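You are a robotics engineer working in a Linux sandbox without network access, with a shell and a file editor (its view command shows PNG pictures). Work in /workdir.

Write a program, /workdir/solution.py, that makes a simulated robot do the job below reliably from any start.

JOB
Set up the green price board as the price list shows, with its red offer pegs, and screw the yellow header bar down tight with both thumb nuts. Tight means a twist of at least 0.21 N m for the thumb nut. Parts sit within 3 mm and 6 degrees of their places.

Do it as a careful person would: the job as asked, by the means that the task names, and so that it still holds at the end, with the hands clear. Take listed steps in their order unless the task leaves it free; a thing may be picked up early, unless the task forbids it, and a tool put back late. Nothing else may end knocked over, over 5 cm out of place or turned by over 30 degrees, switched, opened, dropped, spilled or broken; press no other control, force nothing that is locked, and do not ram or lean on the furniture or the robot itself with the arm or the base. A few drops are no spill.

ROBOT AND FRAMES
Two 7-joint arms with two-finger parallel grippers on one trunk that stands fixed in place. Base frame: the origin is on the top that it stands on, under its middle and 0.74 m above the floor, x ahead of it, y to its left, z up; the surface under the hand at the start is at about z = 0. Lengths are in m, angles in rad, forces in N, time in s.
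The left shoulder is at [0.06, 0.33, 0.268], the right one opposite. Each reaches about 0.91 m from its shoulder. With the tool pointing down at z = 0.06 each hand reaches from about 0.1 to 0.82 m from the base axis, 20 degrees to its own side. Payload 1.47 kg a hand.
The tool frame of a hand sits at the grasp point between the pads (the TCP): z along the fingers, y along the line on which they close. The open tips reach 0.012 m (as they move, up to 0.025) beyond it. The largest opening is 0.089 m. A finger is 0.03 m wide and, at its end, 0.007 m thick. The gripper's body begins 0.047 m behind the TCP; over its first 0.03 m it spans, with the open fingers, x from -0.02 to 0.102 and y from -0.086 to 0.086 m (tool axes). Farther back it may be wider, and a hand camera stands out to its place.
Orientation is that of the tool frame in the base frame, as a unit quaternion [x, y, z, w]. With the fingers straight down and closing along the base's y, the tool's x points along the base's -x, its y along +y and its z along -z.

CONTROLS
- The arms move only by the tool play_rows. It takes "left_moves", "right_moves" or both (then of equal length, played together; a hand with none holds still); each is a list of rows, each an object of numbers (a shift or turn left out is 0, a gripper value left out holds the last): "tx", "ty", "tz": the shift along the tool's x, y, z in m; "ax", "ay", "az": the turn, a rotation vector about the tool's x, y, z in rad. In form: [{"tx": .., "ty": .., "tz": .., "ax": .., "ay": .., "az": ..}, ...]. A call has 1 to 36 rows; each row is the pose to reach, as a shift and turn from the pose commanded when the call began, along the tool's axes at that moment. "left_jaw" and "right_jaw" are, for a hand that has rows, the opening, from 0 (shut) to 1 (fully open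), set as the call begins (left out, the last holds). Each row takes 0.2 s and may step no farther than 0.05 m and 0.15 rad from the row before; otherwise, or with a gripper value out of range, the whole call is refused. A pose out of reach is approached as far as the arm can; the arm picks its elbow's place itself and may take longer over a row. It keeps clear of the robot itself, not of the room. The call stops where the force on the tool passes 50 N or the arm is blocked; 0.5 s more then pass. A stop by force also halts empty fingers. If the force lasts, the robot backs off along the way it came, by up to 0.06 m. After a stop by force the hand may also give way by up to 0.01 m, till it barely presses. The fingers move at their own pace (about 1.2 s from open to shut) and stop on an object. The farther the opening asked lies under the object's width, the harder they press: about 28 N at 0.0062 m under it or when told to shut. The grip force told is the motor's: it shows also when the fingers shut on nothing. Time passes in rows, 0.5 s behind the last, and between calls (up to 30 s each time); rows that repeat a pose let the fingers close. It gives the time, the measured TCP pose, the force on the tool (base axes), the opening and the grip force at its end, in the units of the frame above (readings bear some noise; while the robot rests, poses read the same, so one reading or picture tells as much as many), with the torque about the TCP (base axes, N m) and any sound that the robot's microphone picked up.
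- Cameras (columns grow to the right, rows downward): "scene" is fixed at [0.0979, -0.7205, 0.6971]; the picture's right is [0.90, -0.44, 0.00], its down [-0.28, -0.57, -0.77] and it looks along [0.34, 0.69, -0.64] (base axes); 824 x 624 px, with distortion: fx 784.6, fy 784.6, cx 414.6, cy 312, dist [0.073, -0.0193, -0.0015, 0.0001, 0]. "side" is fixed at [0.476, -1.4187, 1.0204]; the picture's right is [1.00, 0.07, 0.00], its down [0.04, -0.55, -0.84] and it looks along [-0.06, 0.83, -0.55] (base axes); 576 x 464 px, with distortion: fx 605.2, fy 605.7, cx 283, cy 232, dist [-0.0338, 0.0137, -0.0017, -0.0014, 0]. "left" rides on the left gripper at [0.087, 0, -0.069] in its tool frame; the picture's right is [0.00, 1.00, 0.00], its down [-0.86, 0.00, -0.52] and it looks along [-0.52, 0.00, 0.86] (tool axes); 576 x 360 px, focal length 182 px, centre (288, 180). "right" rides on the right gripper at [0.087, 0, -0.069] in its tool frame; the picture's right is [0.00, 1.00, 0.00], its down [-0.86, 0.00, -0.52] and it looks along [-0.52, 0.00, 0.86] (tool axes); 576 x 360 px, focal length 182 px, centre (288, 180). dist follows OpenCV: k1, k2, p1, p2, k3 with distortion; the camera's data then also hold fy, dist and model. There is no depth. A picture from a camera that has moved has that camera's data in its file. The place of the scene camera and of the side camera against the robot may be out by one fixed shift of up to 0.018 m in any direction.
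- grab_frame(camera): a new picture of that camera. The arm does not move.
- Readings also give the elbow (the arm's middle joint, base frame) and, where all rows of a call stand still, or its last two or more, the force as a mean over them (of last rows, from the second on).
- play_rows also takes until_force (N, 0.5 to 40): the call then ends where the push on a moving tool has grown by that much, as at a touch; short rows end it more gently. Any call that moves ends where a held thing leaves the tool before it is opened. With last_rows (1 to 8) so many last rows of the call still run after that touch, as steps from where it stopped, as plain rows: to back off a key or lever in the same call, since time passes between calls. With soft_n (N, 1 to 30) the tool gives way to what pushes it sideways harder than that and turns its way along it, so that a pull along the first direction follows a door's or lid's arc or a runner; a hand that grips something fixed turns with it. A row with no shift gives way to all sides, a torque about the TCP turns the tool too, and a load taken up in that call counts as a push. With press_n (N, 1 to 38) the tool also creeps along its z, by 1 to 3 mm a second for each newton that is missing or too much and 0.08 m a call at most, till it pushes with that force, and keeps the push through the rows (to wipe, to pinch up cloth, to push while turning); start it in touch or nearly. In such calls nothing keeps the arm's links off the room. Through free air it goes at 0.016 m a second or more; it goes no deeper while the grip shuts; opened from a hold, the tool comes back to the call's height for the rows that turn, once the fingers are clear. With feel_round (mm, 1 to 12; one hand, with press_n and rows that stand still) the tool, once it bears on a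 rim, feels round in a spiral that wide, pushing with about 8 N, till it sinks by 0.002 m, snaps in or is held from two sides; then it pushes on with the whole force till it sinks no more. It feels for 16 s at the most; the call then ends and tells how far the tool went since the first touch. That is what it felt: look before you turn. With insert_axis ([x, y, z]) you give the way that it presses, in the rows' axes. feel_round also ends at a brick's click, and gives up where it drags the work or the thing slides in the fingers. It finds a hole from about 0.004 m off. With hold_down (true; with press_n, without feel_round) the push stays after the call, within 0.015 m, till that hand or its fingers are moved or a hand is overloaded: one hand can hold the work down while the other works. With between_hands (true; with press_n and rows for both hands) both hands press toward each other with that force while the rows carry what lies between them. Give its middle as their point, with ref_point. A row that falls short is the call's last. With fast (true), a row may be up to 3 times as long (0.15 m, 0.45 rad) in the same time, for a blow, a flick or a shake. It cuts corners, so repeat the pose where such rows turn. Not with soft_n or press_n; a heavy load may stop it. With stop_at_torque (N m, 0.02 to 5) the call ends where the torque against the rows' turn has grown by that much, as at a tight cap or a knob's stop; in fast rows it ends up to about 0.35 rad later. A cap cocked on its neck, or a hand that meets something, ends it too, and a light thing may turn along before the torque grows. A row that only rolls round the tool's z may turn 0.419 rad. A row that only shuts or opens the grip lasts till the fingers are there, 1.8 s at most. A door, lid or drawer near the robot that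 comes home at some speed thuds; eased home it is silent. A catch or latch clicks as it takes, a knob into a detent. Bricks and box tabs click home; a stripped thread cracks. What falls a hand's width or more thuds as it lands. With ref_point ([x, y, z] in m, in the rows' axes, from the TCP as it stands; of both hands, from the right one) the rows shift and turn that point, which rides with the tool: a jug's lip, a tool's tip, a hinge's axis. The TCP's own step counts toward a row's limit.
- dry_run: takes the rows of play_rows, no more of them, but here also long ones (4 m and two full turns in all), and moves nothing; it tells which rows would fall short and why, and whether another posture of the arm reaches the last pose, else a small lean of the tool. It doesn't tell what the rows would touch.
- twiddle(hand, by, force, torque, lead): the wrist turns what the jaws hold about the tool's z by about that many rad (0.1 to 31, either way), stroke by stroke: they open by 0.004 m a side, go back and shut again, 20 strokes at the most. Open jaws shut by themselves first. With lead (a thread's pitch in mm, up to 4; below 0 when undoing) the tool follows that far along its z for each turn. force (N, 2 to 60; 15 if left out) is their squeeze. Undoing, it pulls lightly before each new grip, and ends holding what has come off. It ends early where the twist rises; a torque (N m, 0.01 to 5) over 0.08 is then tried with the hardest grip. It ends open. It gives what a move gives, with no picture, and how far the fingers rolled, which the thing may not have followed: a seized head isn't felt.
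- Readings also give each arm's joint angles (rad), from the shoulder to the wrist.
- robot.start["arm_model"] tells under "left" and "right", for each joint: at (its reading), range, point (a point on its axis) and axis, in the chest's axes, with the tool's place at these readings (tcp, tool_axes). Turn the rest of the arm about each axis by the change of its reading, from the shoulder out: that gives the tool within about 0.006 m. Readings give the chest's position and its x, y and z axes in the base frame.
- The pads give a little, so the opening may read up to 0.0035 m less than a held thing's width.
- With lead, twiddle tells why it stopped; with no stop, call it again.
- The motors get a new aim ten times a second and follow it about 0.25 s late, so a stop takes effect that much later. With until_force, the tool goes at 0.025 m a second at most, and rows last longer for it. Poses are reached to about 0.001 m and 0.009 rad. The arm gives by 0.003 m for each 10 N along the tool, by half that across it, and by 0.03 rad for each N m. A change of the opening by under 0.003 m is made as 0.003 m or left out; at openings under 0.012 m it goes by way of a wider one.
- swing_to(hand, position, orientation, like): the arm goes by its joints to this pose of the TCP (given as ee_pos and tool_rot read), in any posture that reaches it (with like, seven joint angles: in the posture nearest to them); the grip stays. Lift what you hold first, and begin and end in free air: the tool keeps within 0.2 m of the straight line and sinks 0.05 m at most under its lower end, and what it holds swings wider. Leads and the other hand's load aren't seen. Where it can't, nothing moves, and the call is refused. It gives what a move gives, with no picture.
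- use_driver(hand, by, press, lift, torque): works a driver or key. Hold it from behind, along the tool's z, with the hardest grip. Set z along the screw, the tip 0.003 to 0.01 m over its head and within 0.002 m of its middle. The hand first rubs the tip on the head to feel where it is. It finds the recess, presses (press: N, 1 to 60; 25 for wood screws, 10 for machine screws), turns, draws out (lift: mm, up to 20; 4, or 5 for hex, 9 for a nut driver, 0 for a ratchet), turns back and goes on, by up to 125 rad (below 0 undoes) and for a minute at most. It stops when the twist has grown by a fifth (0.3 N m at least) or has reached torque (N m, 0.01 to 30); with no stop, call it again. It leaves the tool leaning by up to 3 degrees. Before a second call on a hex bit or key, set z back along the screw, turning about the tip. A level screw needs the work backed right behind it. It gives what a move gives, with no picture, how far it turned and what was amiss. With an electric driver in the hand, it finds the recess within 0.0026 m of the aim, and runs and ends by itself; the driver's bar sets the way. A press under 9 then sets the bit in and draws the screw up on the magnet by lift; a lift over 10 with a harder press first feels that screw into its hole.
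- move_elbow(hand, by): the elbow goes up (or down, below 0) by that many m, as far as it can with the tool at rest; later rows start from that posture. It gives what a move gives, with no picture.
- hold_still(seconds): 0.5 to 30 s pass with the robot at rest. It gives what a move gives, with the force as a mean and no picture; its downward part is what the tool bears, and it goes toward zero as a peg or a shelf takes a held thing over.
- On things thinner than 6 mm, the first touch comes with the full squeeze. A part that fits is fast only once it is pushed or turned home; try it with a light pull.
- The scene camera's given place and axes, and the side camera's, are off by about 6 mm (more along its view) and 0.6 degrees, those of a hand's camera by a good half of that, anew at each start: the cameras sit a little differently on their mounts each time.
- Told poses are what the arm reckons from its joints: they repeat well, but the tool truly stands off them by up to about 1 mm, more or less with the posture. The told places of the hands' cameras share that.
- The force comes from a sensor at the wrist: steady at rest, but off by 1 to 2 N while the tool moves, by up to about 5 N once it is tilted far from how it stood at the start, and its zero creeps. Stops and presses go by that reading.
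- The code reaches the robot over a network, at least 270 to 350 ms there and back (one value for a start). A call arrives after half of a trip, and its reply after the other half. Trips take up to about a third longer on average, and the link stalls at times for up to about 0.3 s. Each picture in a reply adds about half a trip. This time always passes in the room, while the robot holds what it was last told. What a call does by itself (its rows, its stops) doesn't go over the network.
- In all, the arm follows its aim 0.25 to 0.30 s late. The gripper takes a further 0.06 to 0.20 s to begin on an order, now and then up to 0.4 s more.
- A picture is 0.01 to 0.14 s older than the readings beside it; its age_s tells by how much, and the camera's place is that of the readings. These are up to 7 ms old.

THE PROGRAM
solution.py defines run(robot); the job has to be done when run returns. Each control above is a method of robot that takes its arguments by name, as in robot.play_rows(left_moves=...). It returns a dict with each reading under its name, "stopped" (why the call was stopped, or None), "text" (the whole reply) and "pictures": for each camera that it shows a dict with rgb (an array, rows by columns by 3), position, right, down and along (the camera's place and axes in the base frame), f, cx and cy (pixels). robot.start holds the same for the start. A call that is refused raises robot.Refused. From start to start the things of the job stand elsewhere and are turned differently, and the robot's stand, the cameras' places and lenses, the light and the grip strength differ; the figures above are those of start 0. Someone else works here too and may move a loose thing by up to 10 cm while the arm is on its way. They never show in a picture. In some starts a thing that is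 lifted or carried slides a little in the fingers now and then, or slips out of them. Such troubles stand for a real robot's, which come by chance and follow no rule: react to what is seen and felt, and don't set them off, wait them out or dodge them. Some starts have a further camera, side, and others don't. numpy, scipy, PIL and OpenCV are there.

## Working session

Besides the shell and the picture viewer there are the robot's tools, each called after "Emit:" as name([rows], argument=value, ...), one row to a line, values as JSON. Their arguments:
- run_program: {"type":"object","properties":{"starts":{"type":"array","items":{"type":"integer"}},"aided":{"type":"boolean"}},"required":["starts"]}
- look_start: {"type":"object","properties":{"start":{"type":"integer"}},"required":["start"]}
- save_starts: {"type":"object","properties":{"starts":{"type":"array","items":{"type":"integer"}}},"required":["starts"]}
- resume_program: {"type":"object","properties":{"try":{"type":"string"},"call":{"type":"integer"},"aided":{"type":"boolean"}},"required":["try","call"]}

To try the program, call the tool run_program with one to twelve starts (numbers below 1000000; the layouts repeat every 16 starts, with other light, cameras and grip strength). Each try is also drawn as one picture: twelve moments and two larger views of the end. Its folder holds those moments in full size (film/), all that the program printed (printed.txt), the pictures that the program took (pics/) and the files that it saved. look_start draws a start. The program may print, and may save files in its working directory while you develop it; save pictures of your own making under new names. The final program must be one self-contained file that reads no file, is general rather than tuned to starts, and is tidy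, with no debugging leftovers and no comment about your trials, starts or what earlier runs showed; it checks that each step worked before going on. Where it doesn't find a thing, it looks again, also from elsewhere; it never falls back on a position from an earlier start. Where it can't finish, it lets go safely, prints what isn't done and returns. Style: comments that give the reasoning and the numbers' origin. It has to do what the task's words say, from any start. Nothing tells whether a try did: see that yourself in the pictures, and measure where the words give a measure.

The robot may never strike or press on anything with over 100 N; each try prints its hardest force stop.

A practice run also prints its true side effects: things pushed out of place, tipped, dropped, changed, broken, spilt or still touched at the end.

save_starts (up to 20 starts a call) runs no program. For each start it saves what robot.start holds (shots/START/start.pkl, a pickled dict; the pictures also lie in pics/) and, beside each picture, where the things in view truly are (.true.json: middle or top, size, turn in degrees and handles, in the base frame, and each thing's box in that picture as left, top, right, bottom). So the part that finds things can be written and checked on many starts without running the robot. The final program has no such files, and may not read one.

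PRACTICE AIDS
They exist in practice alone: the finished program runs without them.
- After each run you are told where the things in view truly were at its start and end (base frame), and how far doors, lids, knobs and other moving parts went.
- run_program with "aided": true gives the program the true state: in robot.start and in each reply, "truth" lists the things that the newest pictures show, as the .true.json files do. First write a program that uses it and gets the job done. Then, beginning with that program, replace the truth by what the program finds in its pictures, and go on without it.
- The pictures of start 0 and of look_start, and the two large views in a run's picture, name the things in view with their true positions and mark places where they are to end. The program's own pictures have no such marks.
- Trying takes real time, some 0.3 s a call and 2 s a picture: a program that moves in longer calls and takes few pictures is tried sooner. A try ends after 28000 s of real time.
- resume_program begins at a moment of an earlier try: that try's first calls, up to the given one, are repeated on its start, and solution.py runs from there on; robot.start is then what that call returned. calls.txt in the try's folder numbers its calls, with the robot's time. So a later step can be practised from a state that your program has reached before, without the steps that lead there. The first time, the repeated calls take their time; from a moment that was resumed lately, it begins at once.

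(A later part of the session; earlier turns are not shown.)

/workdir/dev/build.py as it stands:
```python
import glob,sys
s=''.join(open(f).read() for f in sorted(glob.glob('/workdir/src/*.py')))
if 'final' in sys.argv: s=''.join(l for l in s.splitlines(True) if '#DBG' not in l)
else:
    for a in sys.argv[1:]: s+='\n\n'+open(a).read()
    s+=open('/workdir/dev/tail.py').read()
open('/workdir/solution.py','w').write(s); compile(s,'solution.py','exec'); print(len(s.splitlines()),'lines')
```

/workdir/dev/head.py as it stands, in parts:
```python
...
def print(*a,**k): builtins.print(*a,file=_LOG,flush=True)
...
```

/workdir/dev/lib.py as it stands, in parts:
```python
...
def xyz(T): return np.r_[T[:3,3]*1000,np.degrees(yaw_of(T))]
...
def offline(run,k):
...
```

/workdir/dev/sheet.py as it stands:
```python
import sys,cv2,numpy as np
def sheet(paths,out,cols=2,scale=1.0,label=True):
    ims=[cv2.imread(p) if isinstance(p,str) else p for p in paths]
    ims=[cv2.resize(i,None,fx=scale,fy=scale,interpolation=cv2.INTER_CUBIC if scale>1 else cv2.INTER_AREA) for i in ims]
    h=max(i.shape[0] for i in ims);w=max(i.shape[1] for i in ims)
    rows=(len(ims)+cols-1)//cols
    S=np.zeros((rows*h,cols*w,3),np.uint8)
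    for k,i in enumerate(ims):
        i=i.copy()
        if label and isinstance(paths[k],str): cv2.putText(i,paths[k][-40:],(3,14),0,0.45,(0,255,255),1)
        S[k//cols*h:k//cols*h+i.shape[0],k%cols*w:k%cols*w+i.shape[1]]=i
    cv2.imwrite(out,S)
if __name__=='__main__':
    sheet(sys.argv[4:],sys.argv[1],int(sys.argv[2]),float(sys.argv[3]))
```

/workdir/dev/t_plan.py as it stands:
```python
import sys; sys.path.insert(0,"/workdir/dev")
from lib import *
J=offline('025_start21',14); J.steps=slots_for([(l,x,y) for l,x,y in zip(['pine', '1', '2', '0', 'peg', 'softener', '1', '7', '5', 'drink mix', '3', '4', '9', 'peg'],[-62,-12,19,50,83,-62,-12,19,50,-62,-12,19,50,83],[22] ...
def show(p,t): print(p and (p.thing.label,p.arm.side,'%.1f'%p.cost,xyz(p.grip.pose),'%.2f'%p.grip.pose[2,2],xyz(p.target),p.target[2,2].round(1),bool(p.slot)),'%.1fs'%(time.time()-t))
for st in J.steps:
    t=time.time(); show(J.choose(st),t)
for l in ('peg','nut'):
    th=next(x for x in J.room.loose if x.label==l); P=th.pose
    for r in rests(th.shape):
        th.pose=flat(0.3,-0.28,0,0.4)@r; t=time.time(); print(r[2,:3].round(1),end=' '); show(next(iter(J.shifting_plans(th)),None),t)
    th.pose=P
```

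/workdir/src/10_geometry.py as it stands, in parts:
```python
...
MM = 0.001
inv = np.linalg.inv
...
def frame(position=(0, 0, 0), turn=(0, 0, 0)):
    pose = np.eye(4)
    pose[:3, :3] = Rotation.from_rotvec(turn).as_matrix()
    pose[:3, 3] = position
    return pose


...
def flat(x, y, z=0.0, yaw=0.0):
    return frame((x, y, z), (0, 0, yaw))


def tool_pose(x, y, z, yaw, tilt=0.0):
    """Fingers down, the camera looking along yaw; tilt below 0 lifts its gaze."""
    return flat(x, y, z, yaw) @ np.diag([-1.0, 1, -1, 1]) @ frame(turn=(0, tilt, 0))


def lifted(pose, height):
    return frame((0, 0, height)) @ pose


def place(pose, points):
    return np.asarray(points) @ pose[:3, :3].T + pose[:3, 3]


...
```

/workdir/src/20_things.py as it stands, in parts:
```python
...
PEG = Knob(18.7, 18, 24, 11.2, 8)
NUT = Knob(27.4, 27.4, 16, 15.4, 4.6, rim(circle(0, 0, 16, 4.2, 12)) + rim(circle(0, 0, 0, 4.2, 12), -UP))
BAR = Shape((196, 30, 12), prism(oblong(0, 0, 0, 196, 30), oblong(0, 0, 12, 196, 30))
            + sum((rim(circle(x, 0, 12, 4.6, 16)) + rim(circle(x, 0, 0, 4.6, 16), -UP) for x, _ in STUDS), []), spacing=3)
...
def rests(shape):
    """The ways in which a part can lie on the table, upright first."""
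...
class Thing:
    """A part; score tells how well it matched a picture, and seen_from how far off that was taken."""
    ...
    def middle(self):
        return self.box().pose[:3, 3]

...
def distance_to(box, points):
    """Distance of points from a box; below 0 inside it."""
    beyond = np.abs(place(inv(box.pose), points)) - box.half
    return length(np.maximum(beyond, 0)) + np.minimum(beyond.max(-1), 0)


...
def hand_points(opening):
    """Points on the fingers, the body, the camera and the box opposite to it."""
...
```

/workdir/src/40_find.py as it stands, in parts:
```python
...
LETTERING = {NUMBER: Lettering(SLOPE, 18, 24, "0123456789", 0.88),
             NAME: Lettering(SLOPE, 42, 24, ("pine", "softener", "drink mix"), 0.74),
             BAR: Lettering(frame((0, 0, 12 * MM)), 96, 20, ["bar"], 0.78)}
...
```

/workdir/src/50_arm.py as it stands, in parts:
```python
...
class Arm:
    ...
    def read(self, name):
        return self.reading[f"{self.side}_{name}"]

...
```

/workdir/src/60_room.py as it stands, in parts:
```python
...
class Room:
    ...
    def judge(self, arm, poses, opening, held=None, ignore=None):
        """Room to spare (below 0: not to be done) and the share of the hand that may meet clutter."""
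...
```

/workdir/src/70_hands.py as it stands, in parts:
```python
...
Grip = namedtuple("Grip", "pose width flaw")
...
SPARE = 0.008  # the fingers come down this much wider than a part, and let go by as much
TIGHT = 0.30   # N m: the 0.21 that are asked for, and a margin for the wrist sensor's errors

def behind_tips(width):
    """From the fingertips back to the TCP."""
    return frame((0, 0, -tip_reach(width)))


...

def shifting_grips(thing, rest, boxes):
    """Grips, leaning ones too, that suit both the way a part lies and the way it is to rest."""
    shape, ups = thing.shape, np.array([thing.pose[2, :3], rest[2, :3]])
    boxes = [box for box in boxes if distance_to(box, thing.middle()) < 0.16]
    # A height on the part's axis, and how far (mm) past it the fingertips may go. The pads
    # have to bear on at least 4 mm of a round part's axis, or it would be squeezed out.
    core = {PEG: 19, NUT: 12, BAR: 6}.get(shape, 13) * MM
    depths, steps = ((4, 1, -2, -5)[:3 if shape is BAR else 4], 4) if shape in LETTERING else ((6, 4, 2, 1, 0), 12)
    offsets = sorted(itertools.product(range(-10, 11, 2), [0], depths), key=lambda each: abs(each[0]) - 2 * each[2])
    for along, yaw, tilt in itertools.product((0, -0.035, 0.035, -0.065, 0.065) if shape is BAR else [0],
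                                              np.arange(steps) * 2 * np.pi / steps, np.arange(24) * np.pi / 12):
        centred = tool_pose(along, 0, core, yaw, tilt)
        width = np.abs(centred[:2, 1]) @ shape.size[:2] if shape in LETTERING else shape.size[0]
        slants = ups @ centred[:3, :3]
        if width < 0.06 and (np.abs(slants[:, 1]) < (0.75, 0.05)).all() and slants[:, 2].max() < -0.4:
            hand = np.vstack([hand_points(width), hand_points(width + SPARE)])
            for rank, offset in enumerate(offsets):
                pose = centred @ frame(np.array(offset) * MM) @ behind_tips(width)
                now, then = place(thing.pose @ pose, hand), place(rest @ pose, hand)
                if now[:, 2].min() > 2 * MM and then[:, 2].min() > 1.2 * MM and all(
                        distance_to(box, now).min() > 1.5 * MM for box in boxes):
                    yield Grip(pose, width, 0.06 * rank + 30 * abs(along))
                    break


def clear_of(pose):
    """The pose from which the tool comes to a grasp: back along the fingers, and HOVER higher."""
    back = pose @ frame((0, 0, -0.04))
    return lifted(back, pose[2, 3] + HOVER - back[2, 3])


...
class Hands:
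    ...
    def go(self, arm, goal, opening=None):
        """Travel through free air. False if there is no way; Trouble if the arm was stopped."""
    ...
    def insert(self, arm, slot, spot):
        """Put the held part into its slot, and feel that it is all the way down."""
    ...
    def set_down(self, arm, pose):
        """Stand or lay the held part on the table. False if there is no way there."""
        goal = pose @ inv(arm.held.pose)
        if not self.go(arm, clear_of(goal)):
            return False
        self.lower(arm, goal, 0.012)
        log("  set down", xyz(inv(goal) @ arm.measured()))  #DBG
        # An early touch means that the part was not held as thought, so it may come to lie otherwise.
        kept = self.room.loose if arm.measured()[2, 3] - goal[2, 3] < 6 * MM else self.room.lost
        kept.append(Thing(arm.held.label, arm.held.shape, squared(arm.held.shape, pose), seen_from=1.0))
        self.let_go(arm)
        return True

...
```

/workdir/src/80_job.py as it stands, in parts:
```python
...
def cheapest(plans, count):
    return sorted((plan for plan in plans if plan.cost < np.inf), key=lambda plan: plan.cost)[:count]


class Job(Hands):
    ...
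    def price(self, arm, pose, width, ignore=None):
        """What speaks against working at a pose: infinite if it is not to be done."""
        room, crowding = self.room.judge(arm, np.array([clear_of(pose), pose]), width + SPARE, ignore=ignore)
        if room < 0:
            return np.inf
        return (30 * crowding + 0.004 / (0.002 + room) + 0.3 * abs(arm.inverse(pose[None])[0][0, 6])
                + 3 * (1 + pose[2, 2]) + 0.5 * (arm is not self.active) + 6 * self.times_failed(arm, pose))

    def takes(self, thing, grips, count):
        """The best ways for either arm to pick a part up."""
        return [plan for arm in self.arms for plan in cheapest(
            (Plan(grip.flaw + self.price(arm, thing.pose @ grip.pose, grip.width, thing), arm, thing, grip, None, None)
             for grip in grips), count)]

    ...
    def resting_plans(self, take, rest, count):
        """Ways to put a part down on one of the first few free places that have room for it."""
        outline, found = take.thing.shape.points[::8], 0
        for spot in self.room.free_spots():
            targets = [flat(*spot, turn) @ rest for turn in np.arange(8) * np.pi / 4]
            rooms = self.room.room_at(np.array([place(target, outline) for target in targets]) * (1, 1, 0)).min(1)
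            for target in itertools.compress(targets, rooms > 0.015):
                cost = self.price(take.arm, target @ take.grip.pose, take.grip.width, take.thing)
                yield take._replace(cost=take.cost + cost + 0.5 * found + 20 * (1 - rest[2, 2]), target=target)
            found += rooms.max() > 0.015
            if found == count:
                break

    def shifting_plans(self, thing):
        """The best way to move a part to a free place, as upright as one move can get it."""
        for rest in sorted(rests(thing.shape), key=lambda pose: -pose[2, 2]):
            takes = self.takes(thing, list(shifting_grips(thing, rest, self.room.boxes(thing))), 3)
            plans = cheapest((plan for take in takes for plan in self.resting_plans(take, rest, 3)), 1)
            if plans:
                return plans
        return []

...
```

```bash
cd /workdir; python - <<'E'
p='/workdir/src/70_hands.py'; s=open(p).read()
def rep(a,b):
    global s
    assert s.count(a)==1,(a,s.count(a)); s=s.replace(a,b)
rep('''    # A height on the part's axis, and how far (mm) past it the fingertips may go. The pads
    # have to bear on at least 4 mm of a round part's axis, or it would be squeezed out.
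    core = {PEG: 19, NUT: 12, BAR: 6}.get(shape, 13) * MM
    depths, steps = ((4, 1, -2, -5)[:3 if shape is BAR else 4], 4) if shape in LETTERING else ((6, 4, 2, 1, 0), 12)
''','''    # Heights on the part's axis, for fingers from above and from below, and how far (mm) past
    # them the fingertips may go. A round head is squeezed out unless 4 mm of its axis are gripped.
    if shape in LETTERING:
        cores, depths, steps = [min(shape.size[2] / 2, 13 * MM)] * 2, (4, 1, -2, -5)[:3 if shape is BAR else 4], 4
    else:
        cores, depths, steps = (shape.size[2] - 4 * MM, shape.neck + 4 * MM), (6, 4, 2, 1, 0), 12
''')
rep("tool_pose(along, 0, core, yaw, tilt)","tool_pose(along, 0, cores[int(np.cos(tilt) < 0)], yaw, tilt)")
open(p,'w').write(s)
E
sed -i "s/flat(0.3,-0.28,0,0.4)/flat(0.24,-0.02,0,1.4)/" dev/t_plan.py; python dev/t_plan.py | tail -6; python dev/build.py
```

```text
[0. 0. 1.] ('peg', 'right', '1.6', array([  0. ,   0. ,  39.1, 150. ]), '-1.00', array([212., -70.,   0.,  90.]), np.float64(1.0), False) 6.6s
[-0.  0. -1.] ('peg', 'right', '42.2', array([  -0. ,   -0. ,   -7.1, -150. ]), '1.00', array([212., -70.,  24.,  90.]), np.float64(-1.0), False) 6.5s
[-1.  0.  0.] ('peg', 'left', '8.3', array([-21.99,   0.  ,  30.68, 180.  ]), '-0.71', array([ 200.,  -70.,    0., -135.]), np.float64(1.0), False) 2.4s
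[0. 0. 1.] ('nut', 'right', '2.1', array([  0. ,   0. ,  30.9, 150. ]), '-1.00', array([200., -70.,   0.,  90.]), np.float64(1.0), False) 6.9s
[-0.  0. -1.] ('nut', 'right', '42.9', array([  -0. ,   -0. ,  -12.3, -150. ]), '1.00', array([200., -70.,  16.,  90.]), np.float64(-1.0), False) 7.5s
[-1.  0.  0.] ('nut', 'left', '7.9', array([-17.61,   0.  ,  29.61, 180.  ]), '-0.71', array([ 212.,  -70.,    0., -135.]), np.float64(1.0), False) 2.0s
2052 lines
```

```bash
cd /workdir; python - <<'E'
p='/workdir/src/70_hands.py'; s=open(p).read()
def rep(a,b):
    global s
    assert s.count(a)==1,(a,s.count(a)); s=s.replace(a,b)
rep('''            for rank, offset in enumerate(offsets):
                pose = centred @ frame(np.array(offset) * MM) @ behind_tips(width)
                now, then = place(thing.pose @ pose, hand), place(rest @ pose, hand)
                if now[:, 2].min() > 2 * MM and then[:, 2].min() > 1.2 * MM and all(
                        distance_to(box, now).min() > 1.5 * MM for box in boxes):
                    yield Grip(pose, width, 0.06 * rank + 30 * abs(along))
                    break
''','''            grips = []
            for x, depth in itertools.product(range(-10, 11, 2), depths):
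                pose = centred @ frame((x * MM, 0, depth * MM)) @ behind_tips(width)
                drop = max(0, 1.5 * MM - place(rest @ pose, hand)[:, 2].min())
                if drop < MOST_DROP and place(thing.pose @ pose, hand)[:, 2].min() > 2 * MM:
                    grips.append(Grip(pose, width, 0.1 * abs(x) + 0.2 * (depths[0] - depth) + drop / MM + 30 * abs(along)))
            yield from itertools.islice((grip for grip in sorted(grips, key=lambda each: each.flaw) if all(
                distance_to(box, place(thing.pose @ grip.pose, hand)).min() > 1.5 * MM for box in boxes)), 1)


def off_table(pose, width):
    """A pose at which to let go, raised a little if the fingers would else touch the table."""
    return lifted(pose, np.clip(1.5 * MM - place(pose, hand_points(width))[:, 2].min(), 0, MOST_DROP))
''')
rep('''    offsets = sorted(itertools.product(range(-10, 11, 2), [0], depths), key=lambda each: abs(each[0]) - 2 * each[2])
''','')
rep('''TIGHT = 0.30 ''','''MOST_DROP = 0.004  # leaning fingers may reach lower than the part, which is then let go this high at most
TIGHT = 0.30 ''')
rep('''        goal = pose @ inv(arm.held.pose)
        if not self.go(arm, clear_of(goal)):''','''        goal = off_table(pose @ inv(arm.held.pose), arm.read("opening"))
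        if not self.go(arm, clear_of(goal)):''')
open(p,'w').write(s)
p='/workdir/src/80_job.py'; s=open(p).read()
rep('''                cost = self.price(take.arm, target @ take.grip.pose, take.grip.width, take.thing)
                yield take._replace(cost=take.cost + cost + 0.5''','''                pose = off_table(target @ take.grip.pose, take.grip.width)
                cost = self.price(take.arm, pose, take.grip.width, take.thing)
                yield take._replace(cost=take.cost + cost + 0.5''')
open(p,'w').write(s)
E
python dev/t_plan.py | tail -6; python dev/build.py
```

```text
[0. 0. 1.] ('peg', 'right', '1.6', array([  0. ,   0. ,  39.1, 150. ]), '-1.00', array([212., -70.,   0.,  90.]), np.float64(1.0), False) 7.5s
[-0.  0. -1.] ('peg', 'right', '42.2', array([  -0. ,   -0. ,   -7.1, -150. ]), '1.00', array([212., -70.,  24.,  90.]), np.float64(-1.0), False) 8.6s
[-1.  0.  0.] ('peg', 'left', '7.7', array([-21.99,   0.  ,  30.68, 180.  ]), '-0.71', array([ 200.,  -70.,    0., -135.]), np.float64(1.0), False) 2.9s
[0. 0. 1.] ('nut', 'right', '2.1', array([  0. ,   0. ,  30.9, 150. ]), '-1.00', array([200., -70.,   0.,  90.]), np.float64(1.0), False) 7.7s
[-0.  0. -1.] ('nut', 'right', '43.1', array([  -0. ,   -0. ,  -12.3, -150. ]), '1.00', array([200., -70.,  16.,  90.]), np.float64(-1.0), False) 7.6s
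[-1.  0.  0.] ('nut', 'left', '7.6', array([-17.61,   0.  ,  29.61, 180.  ]), '-0.71', array([ 212.,  -70.,    0., -135.]), np.float64(1.0), False) 2.5s
2059 lines
```

```bash
cd /workdir; cat > dev/t_plan2.py <<'E'
import sys; sys.path.insert(0,"/workdir/dev")
from lib import *
J=offline('025_start21',14)
for sh in (PEG,NUT):
    R=list(rests(sh)); th=Thing('x',sh,flat(0.24,-0.02,0,1.4)@R[1])
    for g in shifting_grips(th,R[2],[]):
        P=th.pose@g.pose
        print(xyz(g.pose),g.pose[2,2].round(2),g.flaw,[np.round(J.room.judge(a,P[None],g.width+SPARE),4) for a in J.arms], 'place',np.round([J.room.judge(J.arms[1],off_table(flat(.21,-.07,0,t)@R[2]@g.pose,g.width)[None],g.width+SPARE)[0] for t in np.arange(8)*np.pi/4],4)*1000)
E
python dev/t_plan2.py
```

```text
[-19.74   0.    -4.01  -0.  ] 0.5 3.2888888888888985 [array([-1.,  1.]), array([-1.,  1.])] place [0.6 0.6 0.6 0.6 0.6 0.6 0.6 0.6]
[-16.01   0.    -7.74 180.  ] 0.87 3.315168330517719 [array([0.  , 0.01]), array([0.  , 0.01])] place [-1000.  -1000.  -1000.  -1000.  -1000.  -1000.  -1000.    -23.2]
[-16.56   0.   -12.51  -0.  ] 0.5 2.5000000000000178 [array([-1.,  1.]), array([-1.,  1.])] place [0.9 0.1 0.9 0.9 0.9 0.9 0.9 0.9]
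```

```bash
cd /workdir; python - <<'E'
p='/workdir/src/70_hands.py'; s=open(p).read()
def rep(a,b):
    global s
    assert s.count(a)==1,(a,s.count(a)); s=s.replace(a,b)
rep('''def shifting_grips(''','''def rolled(shape, rest, pose):
    """A way to rest, in which a round part is turned about its axis till a tool pose is on top."""
    return rest if shape in LETTERING else rest @ flat(0, 0, 0, -np.arctan2(pose[1, 2], pose[0, 2]))


def shifting_grips(''')
rep('''    shape, ups = thing.shape, np.array([thing.pose[2, :3], rest[2, :3]])
    boxes = [box for box in boxes if distance_to(box, thing.middle()) < 0.16]
''','''    shape, boxes = thing.shape, [box for box in boxes if distance_to(box, thing.middle()) < 0.16]
''')
rep('''        slants = ups @ centred[:3, :3]
''','''        resting = rolled(shape, rest, centred)
        slants = np.array([thing.pose[2, :3], resting[2, :3]]) @ centred[:3, :3]
''')
rep("place(rest @ pose, hand)","place(resting @ pose, hand)")
rep("MOST_DROP = 0.004","MOST_DROP = 0.005")
open(p,'w').write(s)
p='/workdir/src/80_job.py'; s=open(p).read()
rep('''        outline, found = take.thing.shape.points[::8], 0
''','''        rest, outline, found = rolled(take.thing.shape, rest, take.grip.pose), take.thing.shape.points[::8], 0
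''')
open(p,'w').write(s)
E
python dev/t_plan.py | tail -6; python dev/build.py
```

```text
[0. 0. 1.] ('peg', 'right', '1.6', array([  0. ,   0. ,  39.1, 150. ]), '-1.00', array([212., -70.,   0.,  90.]), np.float64(1.0), False) 8.2s
[-0.  0. -1.] ('peg', 'left', '42.3', array([  0. ,  -0. ,  -7.1, -30. ]), '1.00', array([212., -70.,  24.,  60.]), np.float64(-1.0), False) 10.6s
[-1.  0.  0.] ('peg', 'left', '7.7', array([-21.99,   0.  ,  30.68, 180.  ]), '-0.71', array([ 200.,  -70.,    0., -135.]), np.float64(1.0), False) 2.3s
[0. 0. 1.] ('nut', 'right', '2.1', array([  0. ,   0. ,  30.9, 150. ]), '-1.00', array([200., -70.,   0.,  90.]), np.float64(1.0), False) 6.2s
[-0.  0. -1.] ('nut', 'right', '29.4', array([ -8.28,  14.34, -12.51, -60.  ]), '0.50', array([ 205.66,  -64.34,   13.7 , -135.  ]), np.float64(0.0), False) 4.6s
[-1.  0.  0.] ('nut', 'left', '7.6', array([-17.61,   0.  ,  29.61, 180.  ]), '-0.71', array([ 212.,  -70.,    0., -135.]), np.float64(1.0), False) 2.8s
2064 lines
```

```bash
cd /workdir; python - <<'E'
p='/workdir/src/80_job.py'; s=open(p).read()
def rep(a,b):
    global s
    assert s.count(a)==1,(a,s.count(a)); s=s.replace(a,b)
rep('''            takes = self.takes(thing, list(shifting_grips(thing, rest, self.room.boxes(thing))), 3)
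            plans = cheapest((plan for take in takes for plan in self.resting_plans(take, rest, 3)), 1)
            if plans:
                return plans
''','''            takes = cheapest(self.takes(thing, list(shifting_grips(thing, rest, self.room.boxes(thing))), 24), 24)
            plans = (plan for take in takes for plan in cheapest(self.resting_plans(take, rest, 3), 1))
            best = cheapest(itertools.islice(plans, 5), 1)
            if best:
                return best
''')
open(p,'w').write(s)
E
python dev/t_plan.py | tail -5; python dev/build.py
```

```text
[-0.  0. -1.] ('peg', 'right', '30.8', array([ -9.87,  17.09,  -4.01, -60.  ]), '0.50', array([ 220.49,  -61.51,    9.31, -135.  ]), np.float64(0.0), False) 12.0s
[-1.  0.  0.] ('peg', 'left', '7.7', array([-21.99,   0.  ,  30.68, 180.  ]), '-0.71', array([ 200.,  -70.,    0., -135.]), np.float64(1.0), False) 2.5s
[0. 0. 1.] ('nut', 'right', '2.1', array([  0. ,   0. ,  30.9, 150. ]), '-1.00', array([200., -70.,   0.,  90.]), np.float64(1.0), False) 5.9s
[-0.  0. -1.] ('nut', 'right', '29.4', array([ -8.28,  14.34, -12.51, -60.  ]), '0.50', array([ 205.66,  -64.34,   13.7 , -135.  ]), np.float64(0.0), False) 3.6s
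[-1.  0.  0.] ('nut', 'left', '7.6', array([-17.61,   0.  ,  29.61, 180.  ]), '-0.71', array([ 212.,  -70.,    0., -135.]), np.float64(1.0), False) 2.2s
2065 lines
```

Emit:
run_program(starts=[48,49,50,51,52,53,54,55])

```text
start 48: the program ran to its end; ended at 1756 s after 815 calls; force stops 3, the hardest at 50 N; side effects: none; picture: runs/027_start48/film.png
truly, at the start (base frame, m): price board middle [0.387, 0.027, 0.023], turned 83.0 degrees; pine name block middle [0.316, -0.145, 0.016], turned -86.0 degrees; number one block middle [0.382, 0.246, 0.016], turned -82.0 degrees; number two block middle [0.274, 0.319, 0.016], turned -67.0 degrees; number zero block middle [0.489, 0.173, 0.016], turned -80.0 degrees; offer peg middle [0.666, -0.252, 0.012], turned -72.0 degrees; softener name block middle [0.405, -0.197, 0.016], turned -96.0 degrees; number one block middle [0.232, 0.096, 0.016], turned -74.0 degrees; number seven block middle [0.173, 0.043, 0.016], turned -89.0 degrees; number five block middle [0.48, 0.272, 0.016], turned -77.0 degrees; drink mix name block middle [0.177, -0.025, 0.016], turned -119.0 degrees; number three block middle [0.327, 0.339, 0.016], turned -61.0 degrees; number four block middle [0.382, 0.196, 0.016], turned -62.0 degrees; number nine block middle [0.177, 0.23, 0.016], turned -103.0 degrees; offer peg middle [0.352, -0.216, 0.012], turned -132.0 degrees; header bar middle [0.473, -0.203, 0.006], turned -97.0 degrees
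truly, at the end (base frame, m): price board middle [0.387, 0.028, 0.023], turned 83.0 degrees; pine name block middle [0.357, -0.031, 0.027], turned 82.0 degrees; number one block middle [0.364, 0.018, 0.027], turned 83.0 degrees; number two block middle [0.368, 0.049, 0.027], turned 82.0 degrees; number zero block middle [0.371, 0.08, 0.027], turned 84.0 degrees; offer peg middle [0.479, 0.099, 0.023], turned 131.0 degrees; softener name block middle [0.409, -0.038, 0.027], turned 83.0 degrees; number one block middle [0.415, 0.012, 0.027], turned 83.0 degrees; number seven block middle [0.419, 0.043, 0.027], turned 83.0 degrees; number five block middle [0.423, 0.073, 0.027], turned 82.0 degrees; drink mix name block middle [0.46, -0.045, 0.027], turned 82.0 degrees; number three block middle [0.467, 0.005, 0.027], turned 83.0 degrees; number four block middle [0.471, 0.036, 0.027], turned 82.0 degrees; number nine block middle [0.475, 0.067, 0.027], turned 82.0 degrees; offer peg middle [0.376, 0.113, 0.023], turned -147.0 degrees; header bar middle [0.3, 0.039, 0.024], turned 83.0 degrees
Trouble: the drink mix slipped out of the fingers.
Trouble: the 9 slipped out of the fingers.
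Trouble: the fingers do not fit at the place of the peg.
Trouble: the right arm did not get through.
Trouble: the fingers do not fit round the peg.
Trouble: the right arm did not get through.
Trouble: the fingers do not fit round the peg.
Trouble: the right arm did not get through.
Trouble: the board is not where it was.
The board is set up and both nuts are tight.

start 49: the program ran to its end; ended at 1273 s after 634 calls; force stops 0; side effects: none; picture: runs/027_start49/film.png
truly, at the start (base frame, m): price board middle [0.348, 0.188, 0.023], turned -90.0 degrees; pine name block middle [0.333, -0.008, 0.016], turned -98.0 degrees; number one block middle [0.386, 0.399, 0.016], turned -74.0 degrees; number two block middle [0.19, 0.441, 0.016], turned -57.0 degrees; number zero block middle [0.476, 0.347, 0.016], turned -95.0 degrees; offer peg middle [0.272, -0.064, 0.012], turned 0.0 degrees; softener name block middle [0.467, 0.009, 0.016], turned -68.0 degrees; number one block middle [0.353, 0.329, 0.016], turned -68.0 degrees; number seven block middle [0.152, 0.216, 0.016], turned -74.0 degrees; number five block middle [0.48, 0.444, 0.016], turned -65.0 degrees; drink mix name block middle [0.187, 0.077, 0.016], turned -64.0 degrees; number three block middle [0.344, 0.483, 0.016], turned -88.0 degrees; number four block middle [0.416, 0.331, 0.016], turned -89.0 degrees; number nine block middle [0.175, 0.386, 0.016], turned -79.0 degrees; offer peg middle [0.165, 0.167, 0.012], turned 113.0 degrees; header bar middle [0.529, -0.145, 0.006], turned -20.0 degrees
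truly, at the end (base frame, m): price board middle [0.347, 0.188, 0.023], turned -90.0 degrees; pine name block middle [0.37, 0.25, 0.027], turned -90.0 degrees; number one block middle [0.369, 0.2, 0.027], turned -89.0 degrees; number two block middle [0.369, 0.169, 0.027], turned -89.0 degrees; number zero block middle [0.369, 0.138, 0.027], turned -89.0 degrees; offer peg middle [0.265, 0.105, 0.023], turned -29.0 degrees; softener name block middle [0.317, 0.25, 0.027], turned -90.0 degrees; number one block middle [0.317, 0.2, 0.027], turned -89.0 degrees; number seven block middle [0.317, 0.169, 0.027], turned -89.0 degrees; number five block middle [0.317, 0.138, 0.027], turned -91.0 degrees; drink mix name block middle [0.266, 0.25, 0.027], turned -90.0 degrees; number three block middle [0.266, 0.2, 0.027], turned -90.0 degrees; number four block middle [0.265, 0.169, 0.027], turned -90.0 degrees; number nine block middle [0.266, 0.138, 0.027], turned -90.0 degrees; offer peg middle [0.369, 0.105, 0.023], turned 98.0 degrees; header bar middle [0.434, 0.188, 0.024], turned -90.0 degrees
The board is set up and both nuts are tight.

start 50: the program ran to its end; ended at 1400 s after 609 calls; force stops 5, the hardest at 71 N; side effects: none; picture: runs/027_start50/film.png
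truly, at the start (base frame, m): price board middle [0.402, 0.013, 0.023], turned -171.0 degrees; pine name block middle [0.328, -0.175, 0.016], turned -87.0 degrees; number one block middle [0.424, 0.258, 0.016], turned -72.0 degrees; number two block middle [0.162, 0.218, 0.016], turned -99.0 degrees; number zero block middle [0.454, 0.172, 0.016], turned -99.0 degrees; offer peg middle [0.241, -0.005, 0.012], turned 75.0 degrees; softener name block middle [0.42, -0.168, 0.016], turned -126.0 degrees; number one block middle [0.251, 0.114, 0.016], turned -81.0 degrees; number seven block middle [0.221, 0.055, 0.016], turned -119.0 degrees; number five block middle [0.501, 0.237, 0.016], turned -97.0 degrees; drink mix name block middle [0.2, -0.072, 0.016], turned -51.0 degrees; number three block middle [0.335, 0.356, 0.016], turned -78.0 degrees; number four block middle [0.326, 0.178, 0.016], turned -96.0 degrees; number nine block middle [0.281, 0.239, 0.016], turned -114.0 degrees; offer peg middle [0.303, -0.261, 0.012], turned -156.0 degrees; header bar middle [0.616, -0.277, 0.006], turned -8.0 degrees
truly, at the end (base frame, m): price board middle [0.402, 0.013, 0.023], turned -171.0 degrees; pine name block middle [0.467, 0.001, 0.027], turned -171.0 degrees; number one block middle [0.417, -0.007, 0.027], turned -169.0 degrees; number two block middle [0.386, -0.012, 0.027], turned -171.0 degrees; number zero block middle [0.356, -0.017, 0.027], turned -171.0 degrees; offer peg middle [0.307, 0.081, 0.023], turned 144.0 degrees; softener name block middle [0.459, 0.052, 0.027], turned -171.0 degrees; number one block middle [0.409, 0.044, 0.027], turned -172.0 degrees; number seven block middle [0.378, 0.04, 0.027], turned -171.0 degrees; number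 five block middle [0.348, 0.035, 0.027], turned -171.0 degrees; drink mix name block middle [0.45, 0.104, 0.027], turned -171.0 degrees; number three block middle [0.401, 0.096, 0.027], turned -171.0 degrees; number four block middle [0.37, 0.091, 0.027], turned -172.0 degrees; number nine block middle [0.34, 0.086, 0.027], turned -171.0 degrees; offer peg middle [0.324, -0.022, 0.023], turned -87.0 degrees; header bar middle [0.608, -0.223, 0.006], turned -13.0 degrees
Trouble: there is no way to the 2.
Trouble: there is no way to the bar.
Trouble: there is no way to the bar.
Trouble: the fingers did not close on the bar.
Trouble: there is no way to the bar.
Trouble: the right arm did not get through.
Trouble: the right arm did not get through.
Trouble: the right arm did not get through.
Trouble: the right arm did not get through.
Trouble: the right arm did not get through.
Trouble: the right arm did not get through.
Trouble: the right arm did not get through.
Trouble: the right arm did not get through.
Trouble: the right arm did not get through.
Trouble: the right arm did not get through.
Trouble: the right arm did not get through.
Not done: bar, nut, nut

start 51: the program ran to its end; ended at 2152 s after 1056 calls; force stops 0; side effects: none; picture: runs/027_start51/film.png
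truly, at the start (base frame, m): price board middle [0.256, 0.015, 0.023], turned -78.0 degrees; pine name block middle [0.338, -0.153, 0.016], turned -74.0 degrees; number one block middle [0.403, 0.258, 0.016], turned -56.0 degrees; number two block middle [0.123, 0.233, 0.016], turned -47.0 degrees; number zero block middle [0.456, 0.116, 0.016], turned -100.0 degrees; offer peg middle [0.239, -0.258, 0.012], turned -106.0 degrees; softener name block middle [0.427, -0.129, 0.016], turned -95.0 degrees; number one block middle [0.334, 0.167, 0.016], turned -81.0 degrees; number seven block middle [0.215, 0.165, 0.016], turned -87.0 degrees; number five block middle [0.483, 0.164, 0.016], turned -87.0 degrees; drink mix name block middle [0.199, -0.164, 0.016], turned -108.0 degrees; number three block middle [0.46, 0.217, 0.016], turned -79.0 degrees; number four block middle [0.424, 0.164, 0.016], turned -109.0 degrees; number nine block middle [0.249, 0.277, 0.016], turned -112.0 degrees; offer peg middle [0.412, -0.199, 0.012], turned 13.0 degrees; header bar middle [0.484, -0.199, 0.006], turned -90.0 degrees
truly, at the end (base frame, m): price board middle [0.256, 0.015, 0.023], turned -78.0 degrees; pine name block middle [0.266, 0.08, 0.027], turned -78.0 degrees; number one block middle [0.276, 0.031, 0.027], turned -78.0 degrees; number two block middle [0.282, 0.0, 0.027], turned -78.0 degrees; number zero block middle [0.288, -0.03, 0.027], turned -78.0 degrees; offer peg middle [0.294, -0.063, 0.023], turned 70.0 degrees; softener name block middle [0.215, 0.069, 0.027], turned -78.0 degrees; number one block middle [0.225, 0.02, 0.027], turned -79.0 degrees; number seven block middle [0.231, -0.01, 0.027], turned -78.0 degrees; number five block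 middle [0.237, -0.041, 0.027], turned -78.0 degrees; drink mix name block middle [0.164, 0.058, 0.027], turned -79.0 degrees; number three block middle [0.174, 0.01, 0.027], turned -79.0 degrees; number four block middle [0.18, -0.021, 0.027], turned -78.0 degrees; number nine block middle [0.187, -0.051, 0.027], turned -78.0 degrees; offer peg middle [0.405, 0.063, 0.012], turned -158.0 degrees; header bar middle [0.484, -0.199, 0.006], turned -90.0 degrees
Trouble: the fingers do not fit at the place of the peg.
Trouble: the fingers do not fit at the place of the peg.
Trouble: the fingers do not fit at the place of the peg.
Trouble: the fingers do not fit at the place of the peg.
OVER BUDGET

start 52: the program ran to its end; ended at 1887 s after 1076 calls; force stops 0; side effects: pb nut0 is still touched; picture: runs/027_start52/film.png
truly, at the start (base frame, m): price board middle [0.309, -0.001, 0.023], turned -89.0 degrees; pine name block middle [0.296, -0.203, 0.016], turned -98.0 degrees; number one block middle [0.368, 0.258, 0.016], turned -76.0 degrees; number two block middle [0.204, 0.331, 0.016], turned -103.0 degrees; number zero block middle [0.425, 0.145, 0.016], turned -110.0 degrees; offer peg middle [0.17, 0.091, 0.012], turned 85.0 degrees; softener name block middle [0.36, -0.148, 0.016], turned -86.0 degrees; number one block middle [0.27, 0.167, 0.016], turned -93.0 degrees; number seven block middle [0.154, 0.148, 0.016], turned -96.0 degrees; number five block middle [0.437, 0.201, 0.016], turned -116.0 degrees; drink mix name block middle [0.175, -0.175, 0.016], turned -89.0 degrees; number three block middle [0.3, 0.302, 0.016], turned -70.0 degrees; number four block middle [0.362, 0.202, 0.016], turned -93.0 degrees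; number nine block middle [0.21, 0.175, 0.016], turned -108.0 degrees; offer peg middle [0.081, -0.019, 0.012], turned 33.0 degrees; header bar middle [0.434, -0.248, 0.006], turned -94.0 degrees
truly, at the end (base frame, m): price board middle [0.31, -0.001, 0.023], turned -90.0 degrees; pine name block middle [0.332, 0.06, 0.027], turned -90.0 degrees; number one block middle [0.332, 0.01, 0.027], turned -89.0 degrees; number two block middle [0.332, -0.021, 0.027], turned -90.0 degrees; number zero block middle [0.332, -0.052, 0.027], turned -89.0 degrees; offer peg middle [0.332, -0.085, 0.023], turned 149.0 degrees; softener name block middle [0.28, 0.06, 0.027], turned -90.0 degrees; number one block middle [0.28, 0.011, 0.027], turned -90.0 degrees; number seven block middle [0.28, -0.02, 0.027], turned -90.0 degrees; number five block middle [0.28, -0.052, 0.027], turned -89.0 degrees; drink mix name block middle [0.228, 0.06, 0.027], turned -90.0 degrees; number three block middle [0.227, 0.01, 0.027], turned -90.0 degrees; number four block middle [0.228, -0.02, 0.027], turned -90.0 degrees; number nine block middle [0.228, -0.052, 0.027], turned -90.0 degrees; offer peg middle [0.228, -0.085, 0.023], turned 94.0 degrees; header bar middle [0.396, -0.002, 0.024], turned -90.0 degrees
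Trouble: the fingers do not fit at the place of the peg.
OVER BUDGET

start 53: the program ran to its end; ended at 1408 s after 671 calls; force stops 0; side effects: none; picture: runs/027_start53/film.png
truly, at the start (base frame, m): price board middle [0.396, 0.005, 0.023], turned -89.0 degrees; pine name block middle [0.316, -0.161, 0.016], turned -91.0 degrees; number one block middle [0.414, 0.251, 0.016], turned -104.0 degrees; number two block middle [0.25, 0.336, 0.016], turned -123.0 degrees; number zero block middle [0.46, 0.165, 0.016], turned -80.0 degrees; offer peg middle [0.217, -0.335, 0.012], turned 178.0 degrees; softener name block middle [0.421, -0.156, 0.016], turned -75.0 degrees; number one block middle [0.198, 0.06, 0.016], turned -87.0 degrees; number seven block middle [0.214, 0.143, 0.016], turned -106.0 degrees; number five block middle [0.505, 0.243, 0.016], turned -88.0 degrees; drink mix name block middle [0.213, -0.15, 0.016], turned -105.0 degrees; number three block middle [0.331, 0.314, 0.016], turned -111.0 degrees; number four block middle [0.329, 0.188, 0.016], turned -115.0 degrees; number nine block middle [0.229, 0.214, 0.016], turned -71.0 degrees; offer peg middle [0.144, 0.057, 0.012], turned -169.0 degrees; header bar middle [0.337, -0.24, 0.006], turned -179.0 degrees
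truly, at the end (base frame, m): price board middle [0.395, 0.005, 0.023], turned -89.0 degrees; pine name block middle [0.416, 0.067, 0.027], turned -89.0 degrees; number one block middle [0.417, 0.017, 0.027], turned -88.0 degrees; number two block middle [0.418, -0.014, 0.027], turned -89.0 degrees; number zero block middle [0.418, -0.045, 0.027], turned -90.0 degrees; offer peg middle [0.419, -0.078, 0.023], turned -107.0 degrees; softener name block middle [0.364, 0.067, 0.027], turned -89.0 degrees; number one block middle [0.365, 0.016, 0.027], turned -88.0 degrees; number seven block middle [0.365, -0.015, 0.027], turned -88.0 degrees; number five block middle [0.366, -0.046, 0.027], turned -89.0 degrees; drink mix name block middle [0.312, 0.066, 0.027], turned -89.0 degrees; number three block middle [0.313, 0.015, 0.027], turned -89.0 degrees; number four block middle [0.313, -0.016, 0.027], turned -88.0 degrees; number nine block middle [0.314, -0.046, 0.027], turned -90.0 degrees; offer peg middle [0.314, -0.08, 0.023], turned -168.0 degrees; header bar middle [0.482, 0.006, 0.024], turned -89.0 degrees
Trouble: the nut slipped out of the fingers.
Trouble: the board is not where it was.
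The board is set up and both nuts are tight.

start 54: the program ran to its end; ended at 1771 s after 862 calls; force stops 0; side effects: none; picture: runs/027_start54/film.png
truly, at the start (base frame, m): price board middle [0.392, 0.037, 0.023], turned -87.0 degrees; pine name block middle [0.33, -0.184, 0.016], turned -105.0 degrees; number one block middle [0.408, 0.246, 0.016], turned -69.0 degrees; number two block middle [0.169, 0.255, 0.016], turned -75.0 degrees; number zero block middle [0.484, 0.186, 0.016], turned -89.0 degrees; offer peg middle [0.255, -0.262, 0.012], turned -47.0 degrees; softener name block middle [0.41, -0.127, 0.016], turned -106.0 degrees; number one block middle [0.354, 0.19, 0.016], turned -77.0 degrees; number seven block middle [0.214, 0.17, 0.016], turned -65.0 degrees; number five block middle [0.454, 0.302, 0.016], turned -78.0 degrees; drink mix name block middle [0.268, -0.126, 0.016], turned -70.0 degrees; number three block middle [0.322, 0.326, 0.016], turned -127.0 degrees; number four block middle [0.427, 0.179, 0.016], turned -117.0 degrees; number nine block middle [0.228, 0.248, 0.016], turned -76.0 degrees; offer peg middle [0.208, -0.091, 0.012], turned 72.0 degrees; header bar middle [0.537, -0.279, 0.006], turned -156.0 degrees
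truly, at the end (base frame, m): price board middle [0.392, 0.037, 0.023], turned -87.0 degrees; pine name block middle [0.411, 0.1, 0.027], turned -87.0 degrees; number one block middle [0.413, 0.05, 0.027], turned -88.0 degrees; number two block middle [0.415, 0.019, 0.027], turned -87.0 degrees; number zero block middle [0.417, -0.012, 0.027], turned -86.0 degrees; offer peg middle [0.418, -0.045, 0.023], turned 1.0 degrees; softener name block middle [0.359, 0.097, 0.027], turned -87.0 degrees; number one block middle [0.362, 0.047, 0.027], turned -87.0 degrees; number seven block middle [0.363, 0.016, 0.027], turned -87.0 degrees; number five block middle [0.365, -0.015, 0.027], turned -87.0 degrees; drink mix name block middle [0.307, 0.094, 0.027], turned -87.0 degrees; number three block middle [0.31, 0.044, 0.027], turned -87.0 degrees; number four block middle [0.311, 0.013, 0.027], turned -86.0 degrees; number nine block middle [0.313, -0.018, 0.027], turned -86.0 degrees; offer peg middle [0.314, -0.051, 0.023], turned 105.0 degrees; header bar middle [0.479, 0.041, 0.024], turned -87.0 degrees
Trouble: the 1 slipped out of the fingers.
Trouble: the fingers did not close on the 1.
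Trouble: the nut slipped out of the fingers.
The board is set up and both nuts are tight.

start 55: the program ran to its end; ended at 1316 s after 609 calls; force stops 0; side effects: none; picture: runs/027_start55/film.png
truly, at the start (base frame, m): price board middle [0.398, -0.087, 0.023], turned -85.0 degrees; pine name block middle [0.325, -0.254, 0.016], turned -82.0 degrees; number one block middle [0.418, 0.136, 0.016], turned -95.0 degrees; number two block middle [0.146, 0.184, 0.016], turned -87.0 degrees; number zero block middle [0.474, 0.091, 0.016], turned -88.0 degrees; offer peg middle [0.236, -0.138, 0.012], turned -38.0 degrees; softener name block middle [0.462, -0.251, 0.016], turned -97.0 degrees; number one block middle [0.318, 0.094, 0.016], turned -82.0 degrees; number seven block middle [0.221, 0.065, 0.016], turned -124.0 degrees; number five block middle [0.469, 0.138, 0.016], turned -95.0 degrees; drink mix name block middle [0.251, -0.265, 0.016], turned -58.0 degrees; number three block middle [0.314, 0.229, 0.016], turned -104.0 degrees; number four block middle [0.371, 0.065, 0.016], turned -101.0 degrees; number nine block middle [0.178, 0.121, 0.016], turned -56.0 degrees; offer peg middle [0.327, -0.325, 0.012], turned 61.0 degrees; header bar middle [0.536, -0.402, 0.006], turned 11.0 degrees
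truly, at the end (base frame, m): price board middle [0.398, -0.088, 0.023], turned -86.0 degrees; pine name block middle [0.415, -0.024, 0.027], turned -86.0 degrees; number one block middle [0.418, -0.074, 0.027], turned -85.0 degrees; number two block middle [0.421, -0.105, 0.027], turned -85.0 degrees; number zero block middle [0.423, -0.136, 0.027], turned -86.0 degrees; offer peg middle [0.322, -0.177, 0.023], turned -64.0 degrees; softener name block middle [0.363, -0.028, 0.027], turned -86.0 degrees; number one block middle [0.367, -0.078, 0.027], turned -86.0 degrees; number seven block middle [0.369, -0.109, 0.027], turned -86.0 degrees; number five block middle [0.372, -0.14, 0.027], turned -86.0 degrees; drink mix name block middle [0.311, -0.032, 0.027], turned -86.0 degrees; number three block middle [0.315, -0.082, 0.027], turned -86.0 degrees; number four block middle [0.317, -0.113, 0.027], turned -86.0 degrees; number nine block middle [0.32, -0.144, 0.027], turned -86.0 degrees; offer peg middle [0.425, -0.169, 0.023], turned 35.0 degrees; header bar middle [0.484, -0.081, 0.024], turned -86.0 degrees
The board is set up and both nuts are tight.
```

```bash
cd /workdir; ls; ls runs | tail -20; wc -l src/*.py; cat dev/build.py; cat dev/tail.py
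```

```text
dev
exp
pics
runs
shots
solution.py
src
start0
view
025_start16
025_start18
025_start21
025_start23
026_start17
026_start18
026_start19
026_start20
026_start22
026_start25
026_start26
026_start27
027_start48
027_start49
027_start50
027_start51
027_start52
027_start53
027_start54
027_start55
   103 src/10_geometry.py
   194 src/20_things.py
   208 src/30_view.py
    91 src/35_prints.py
   153 src/40_find.py
   168 src/45_fallen.py
   202 src/50_arm.py
   190 src/60_room.py
   324 src/70_hands.py
   402 src/80_job.py
  2035 total
import glob,sys
s=''.join(open(f).read() for f in sorted(glob.glob('/workdir/src/*.py')))
if 'final' in sys.argv: s=''.join(l for l in s.splitlines(True) if '#DBG' not in l)
else:
    for a in sys.argv[1:]: s+='\n\n'+open(a).read()
    s+=open('/workdir/dev/tail.py').read()
open('/workdir/solution.py','w').write(s); compile(s,'solution.py','exec'); print(len(s.splitlines()),'lines')


import pickle as _pickle, time as _time, traceback as _tb
np.set_printoptions(suppress=True, linewidth=200, precision=1)
DEBUG = None
_LOG = open('log.txt', 'w'); _PICS = []
def log(*a): print(*a, file=_LOG, flush=True)
def xyz(T): return str(np.r_[T[:3, 3] * 1000, np.degrees(yaw_of(T))].round(1).tolist())
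def keep(job, arm, view):
    _PICS.append(dict(cam=arm.side, tool=view.tool, opening=view.opening, mount=arm.mount, board=job.room.board, sheet=job.room.sheet,
                      held=arm.held and (arm.held.label, arm.held.pose), tag='', mounted=[(t.label, t.pose) for t in job.room.mounted], loose=[(t.label, t.pose) for t in job.room.loose], rgb=view.rgb.astype(np.uint8), f=view.focal, cx=view.centre[0]+.5, cy=view.centre[1]+.5))
    _LOG.write('#%d' % (len(_PICS) - 1))
_run = run
class _Over(BaseException): pass
class _Guard:
    """Dev only: a hard budget of real time, and optional injected slips."""
    def __init__(s, robot): s._r, s._t = robot, _time.time()
    def __getattr__(s, n):
        f = getattr(s._r, n)
        if n in ('play_rows', 'grab_frame', 'dry_run'):
            if _time.time() - s._t > globals().get('BUDGET', 2100): raise _Over('budget')
            if n == 'play_rows' and 'inject' in globals(): return lambda **k: inject(s._r, k)
        return f
def run(robot):
    t = _time.time()
    try: _run(_Guard(robot))
    except _Over: log('OVER BUDGET'); print('OVER BUDGET')
    except Exception: log(_tb.format_exc()); print('EXC', _tb.format_exc()[-300:])
    finally:
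        log('real %.0f cpu %.0f' % (_time.time() - t, _time.process_time())); _pickle.dump(_PICS, open('pics.pkl', 'wb'))
```

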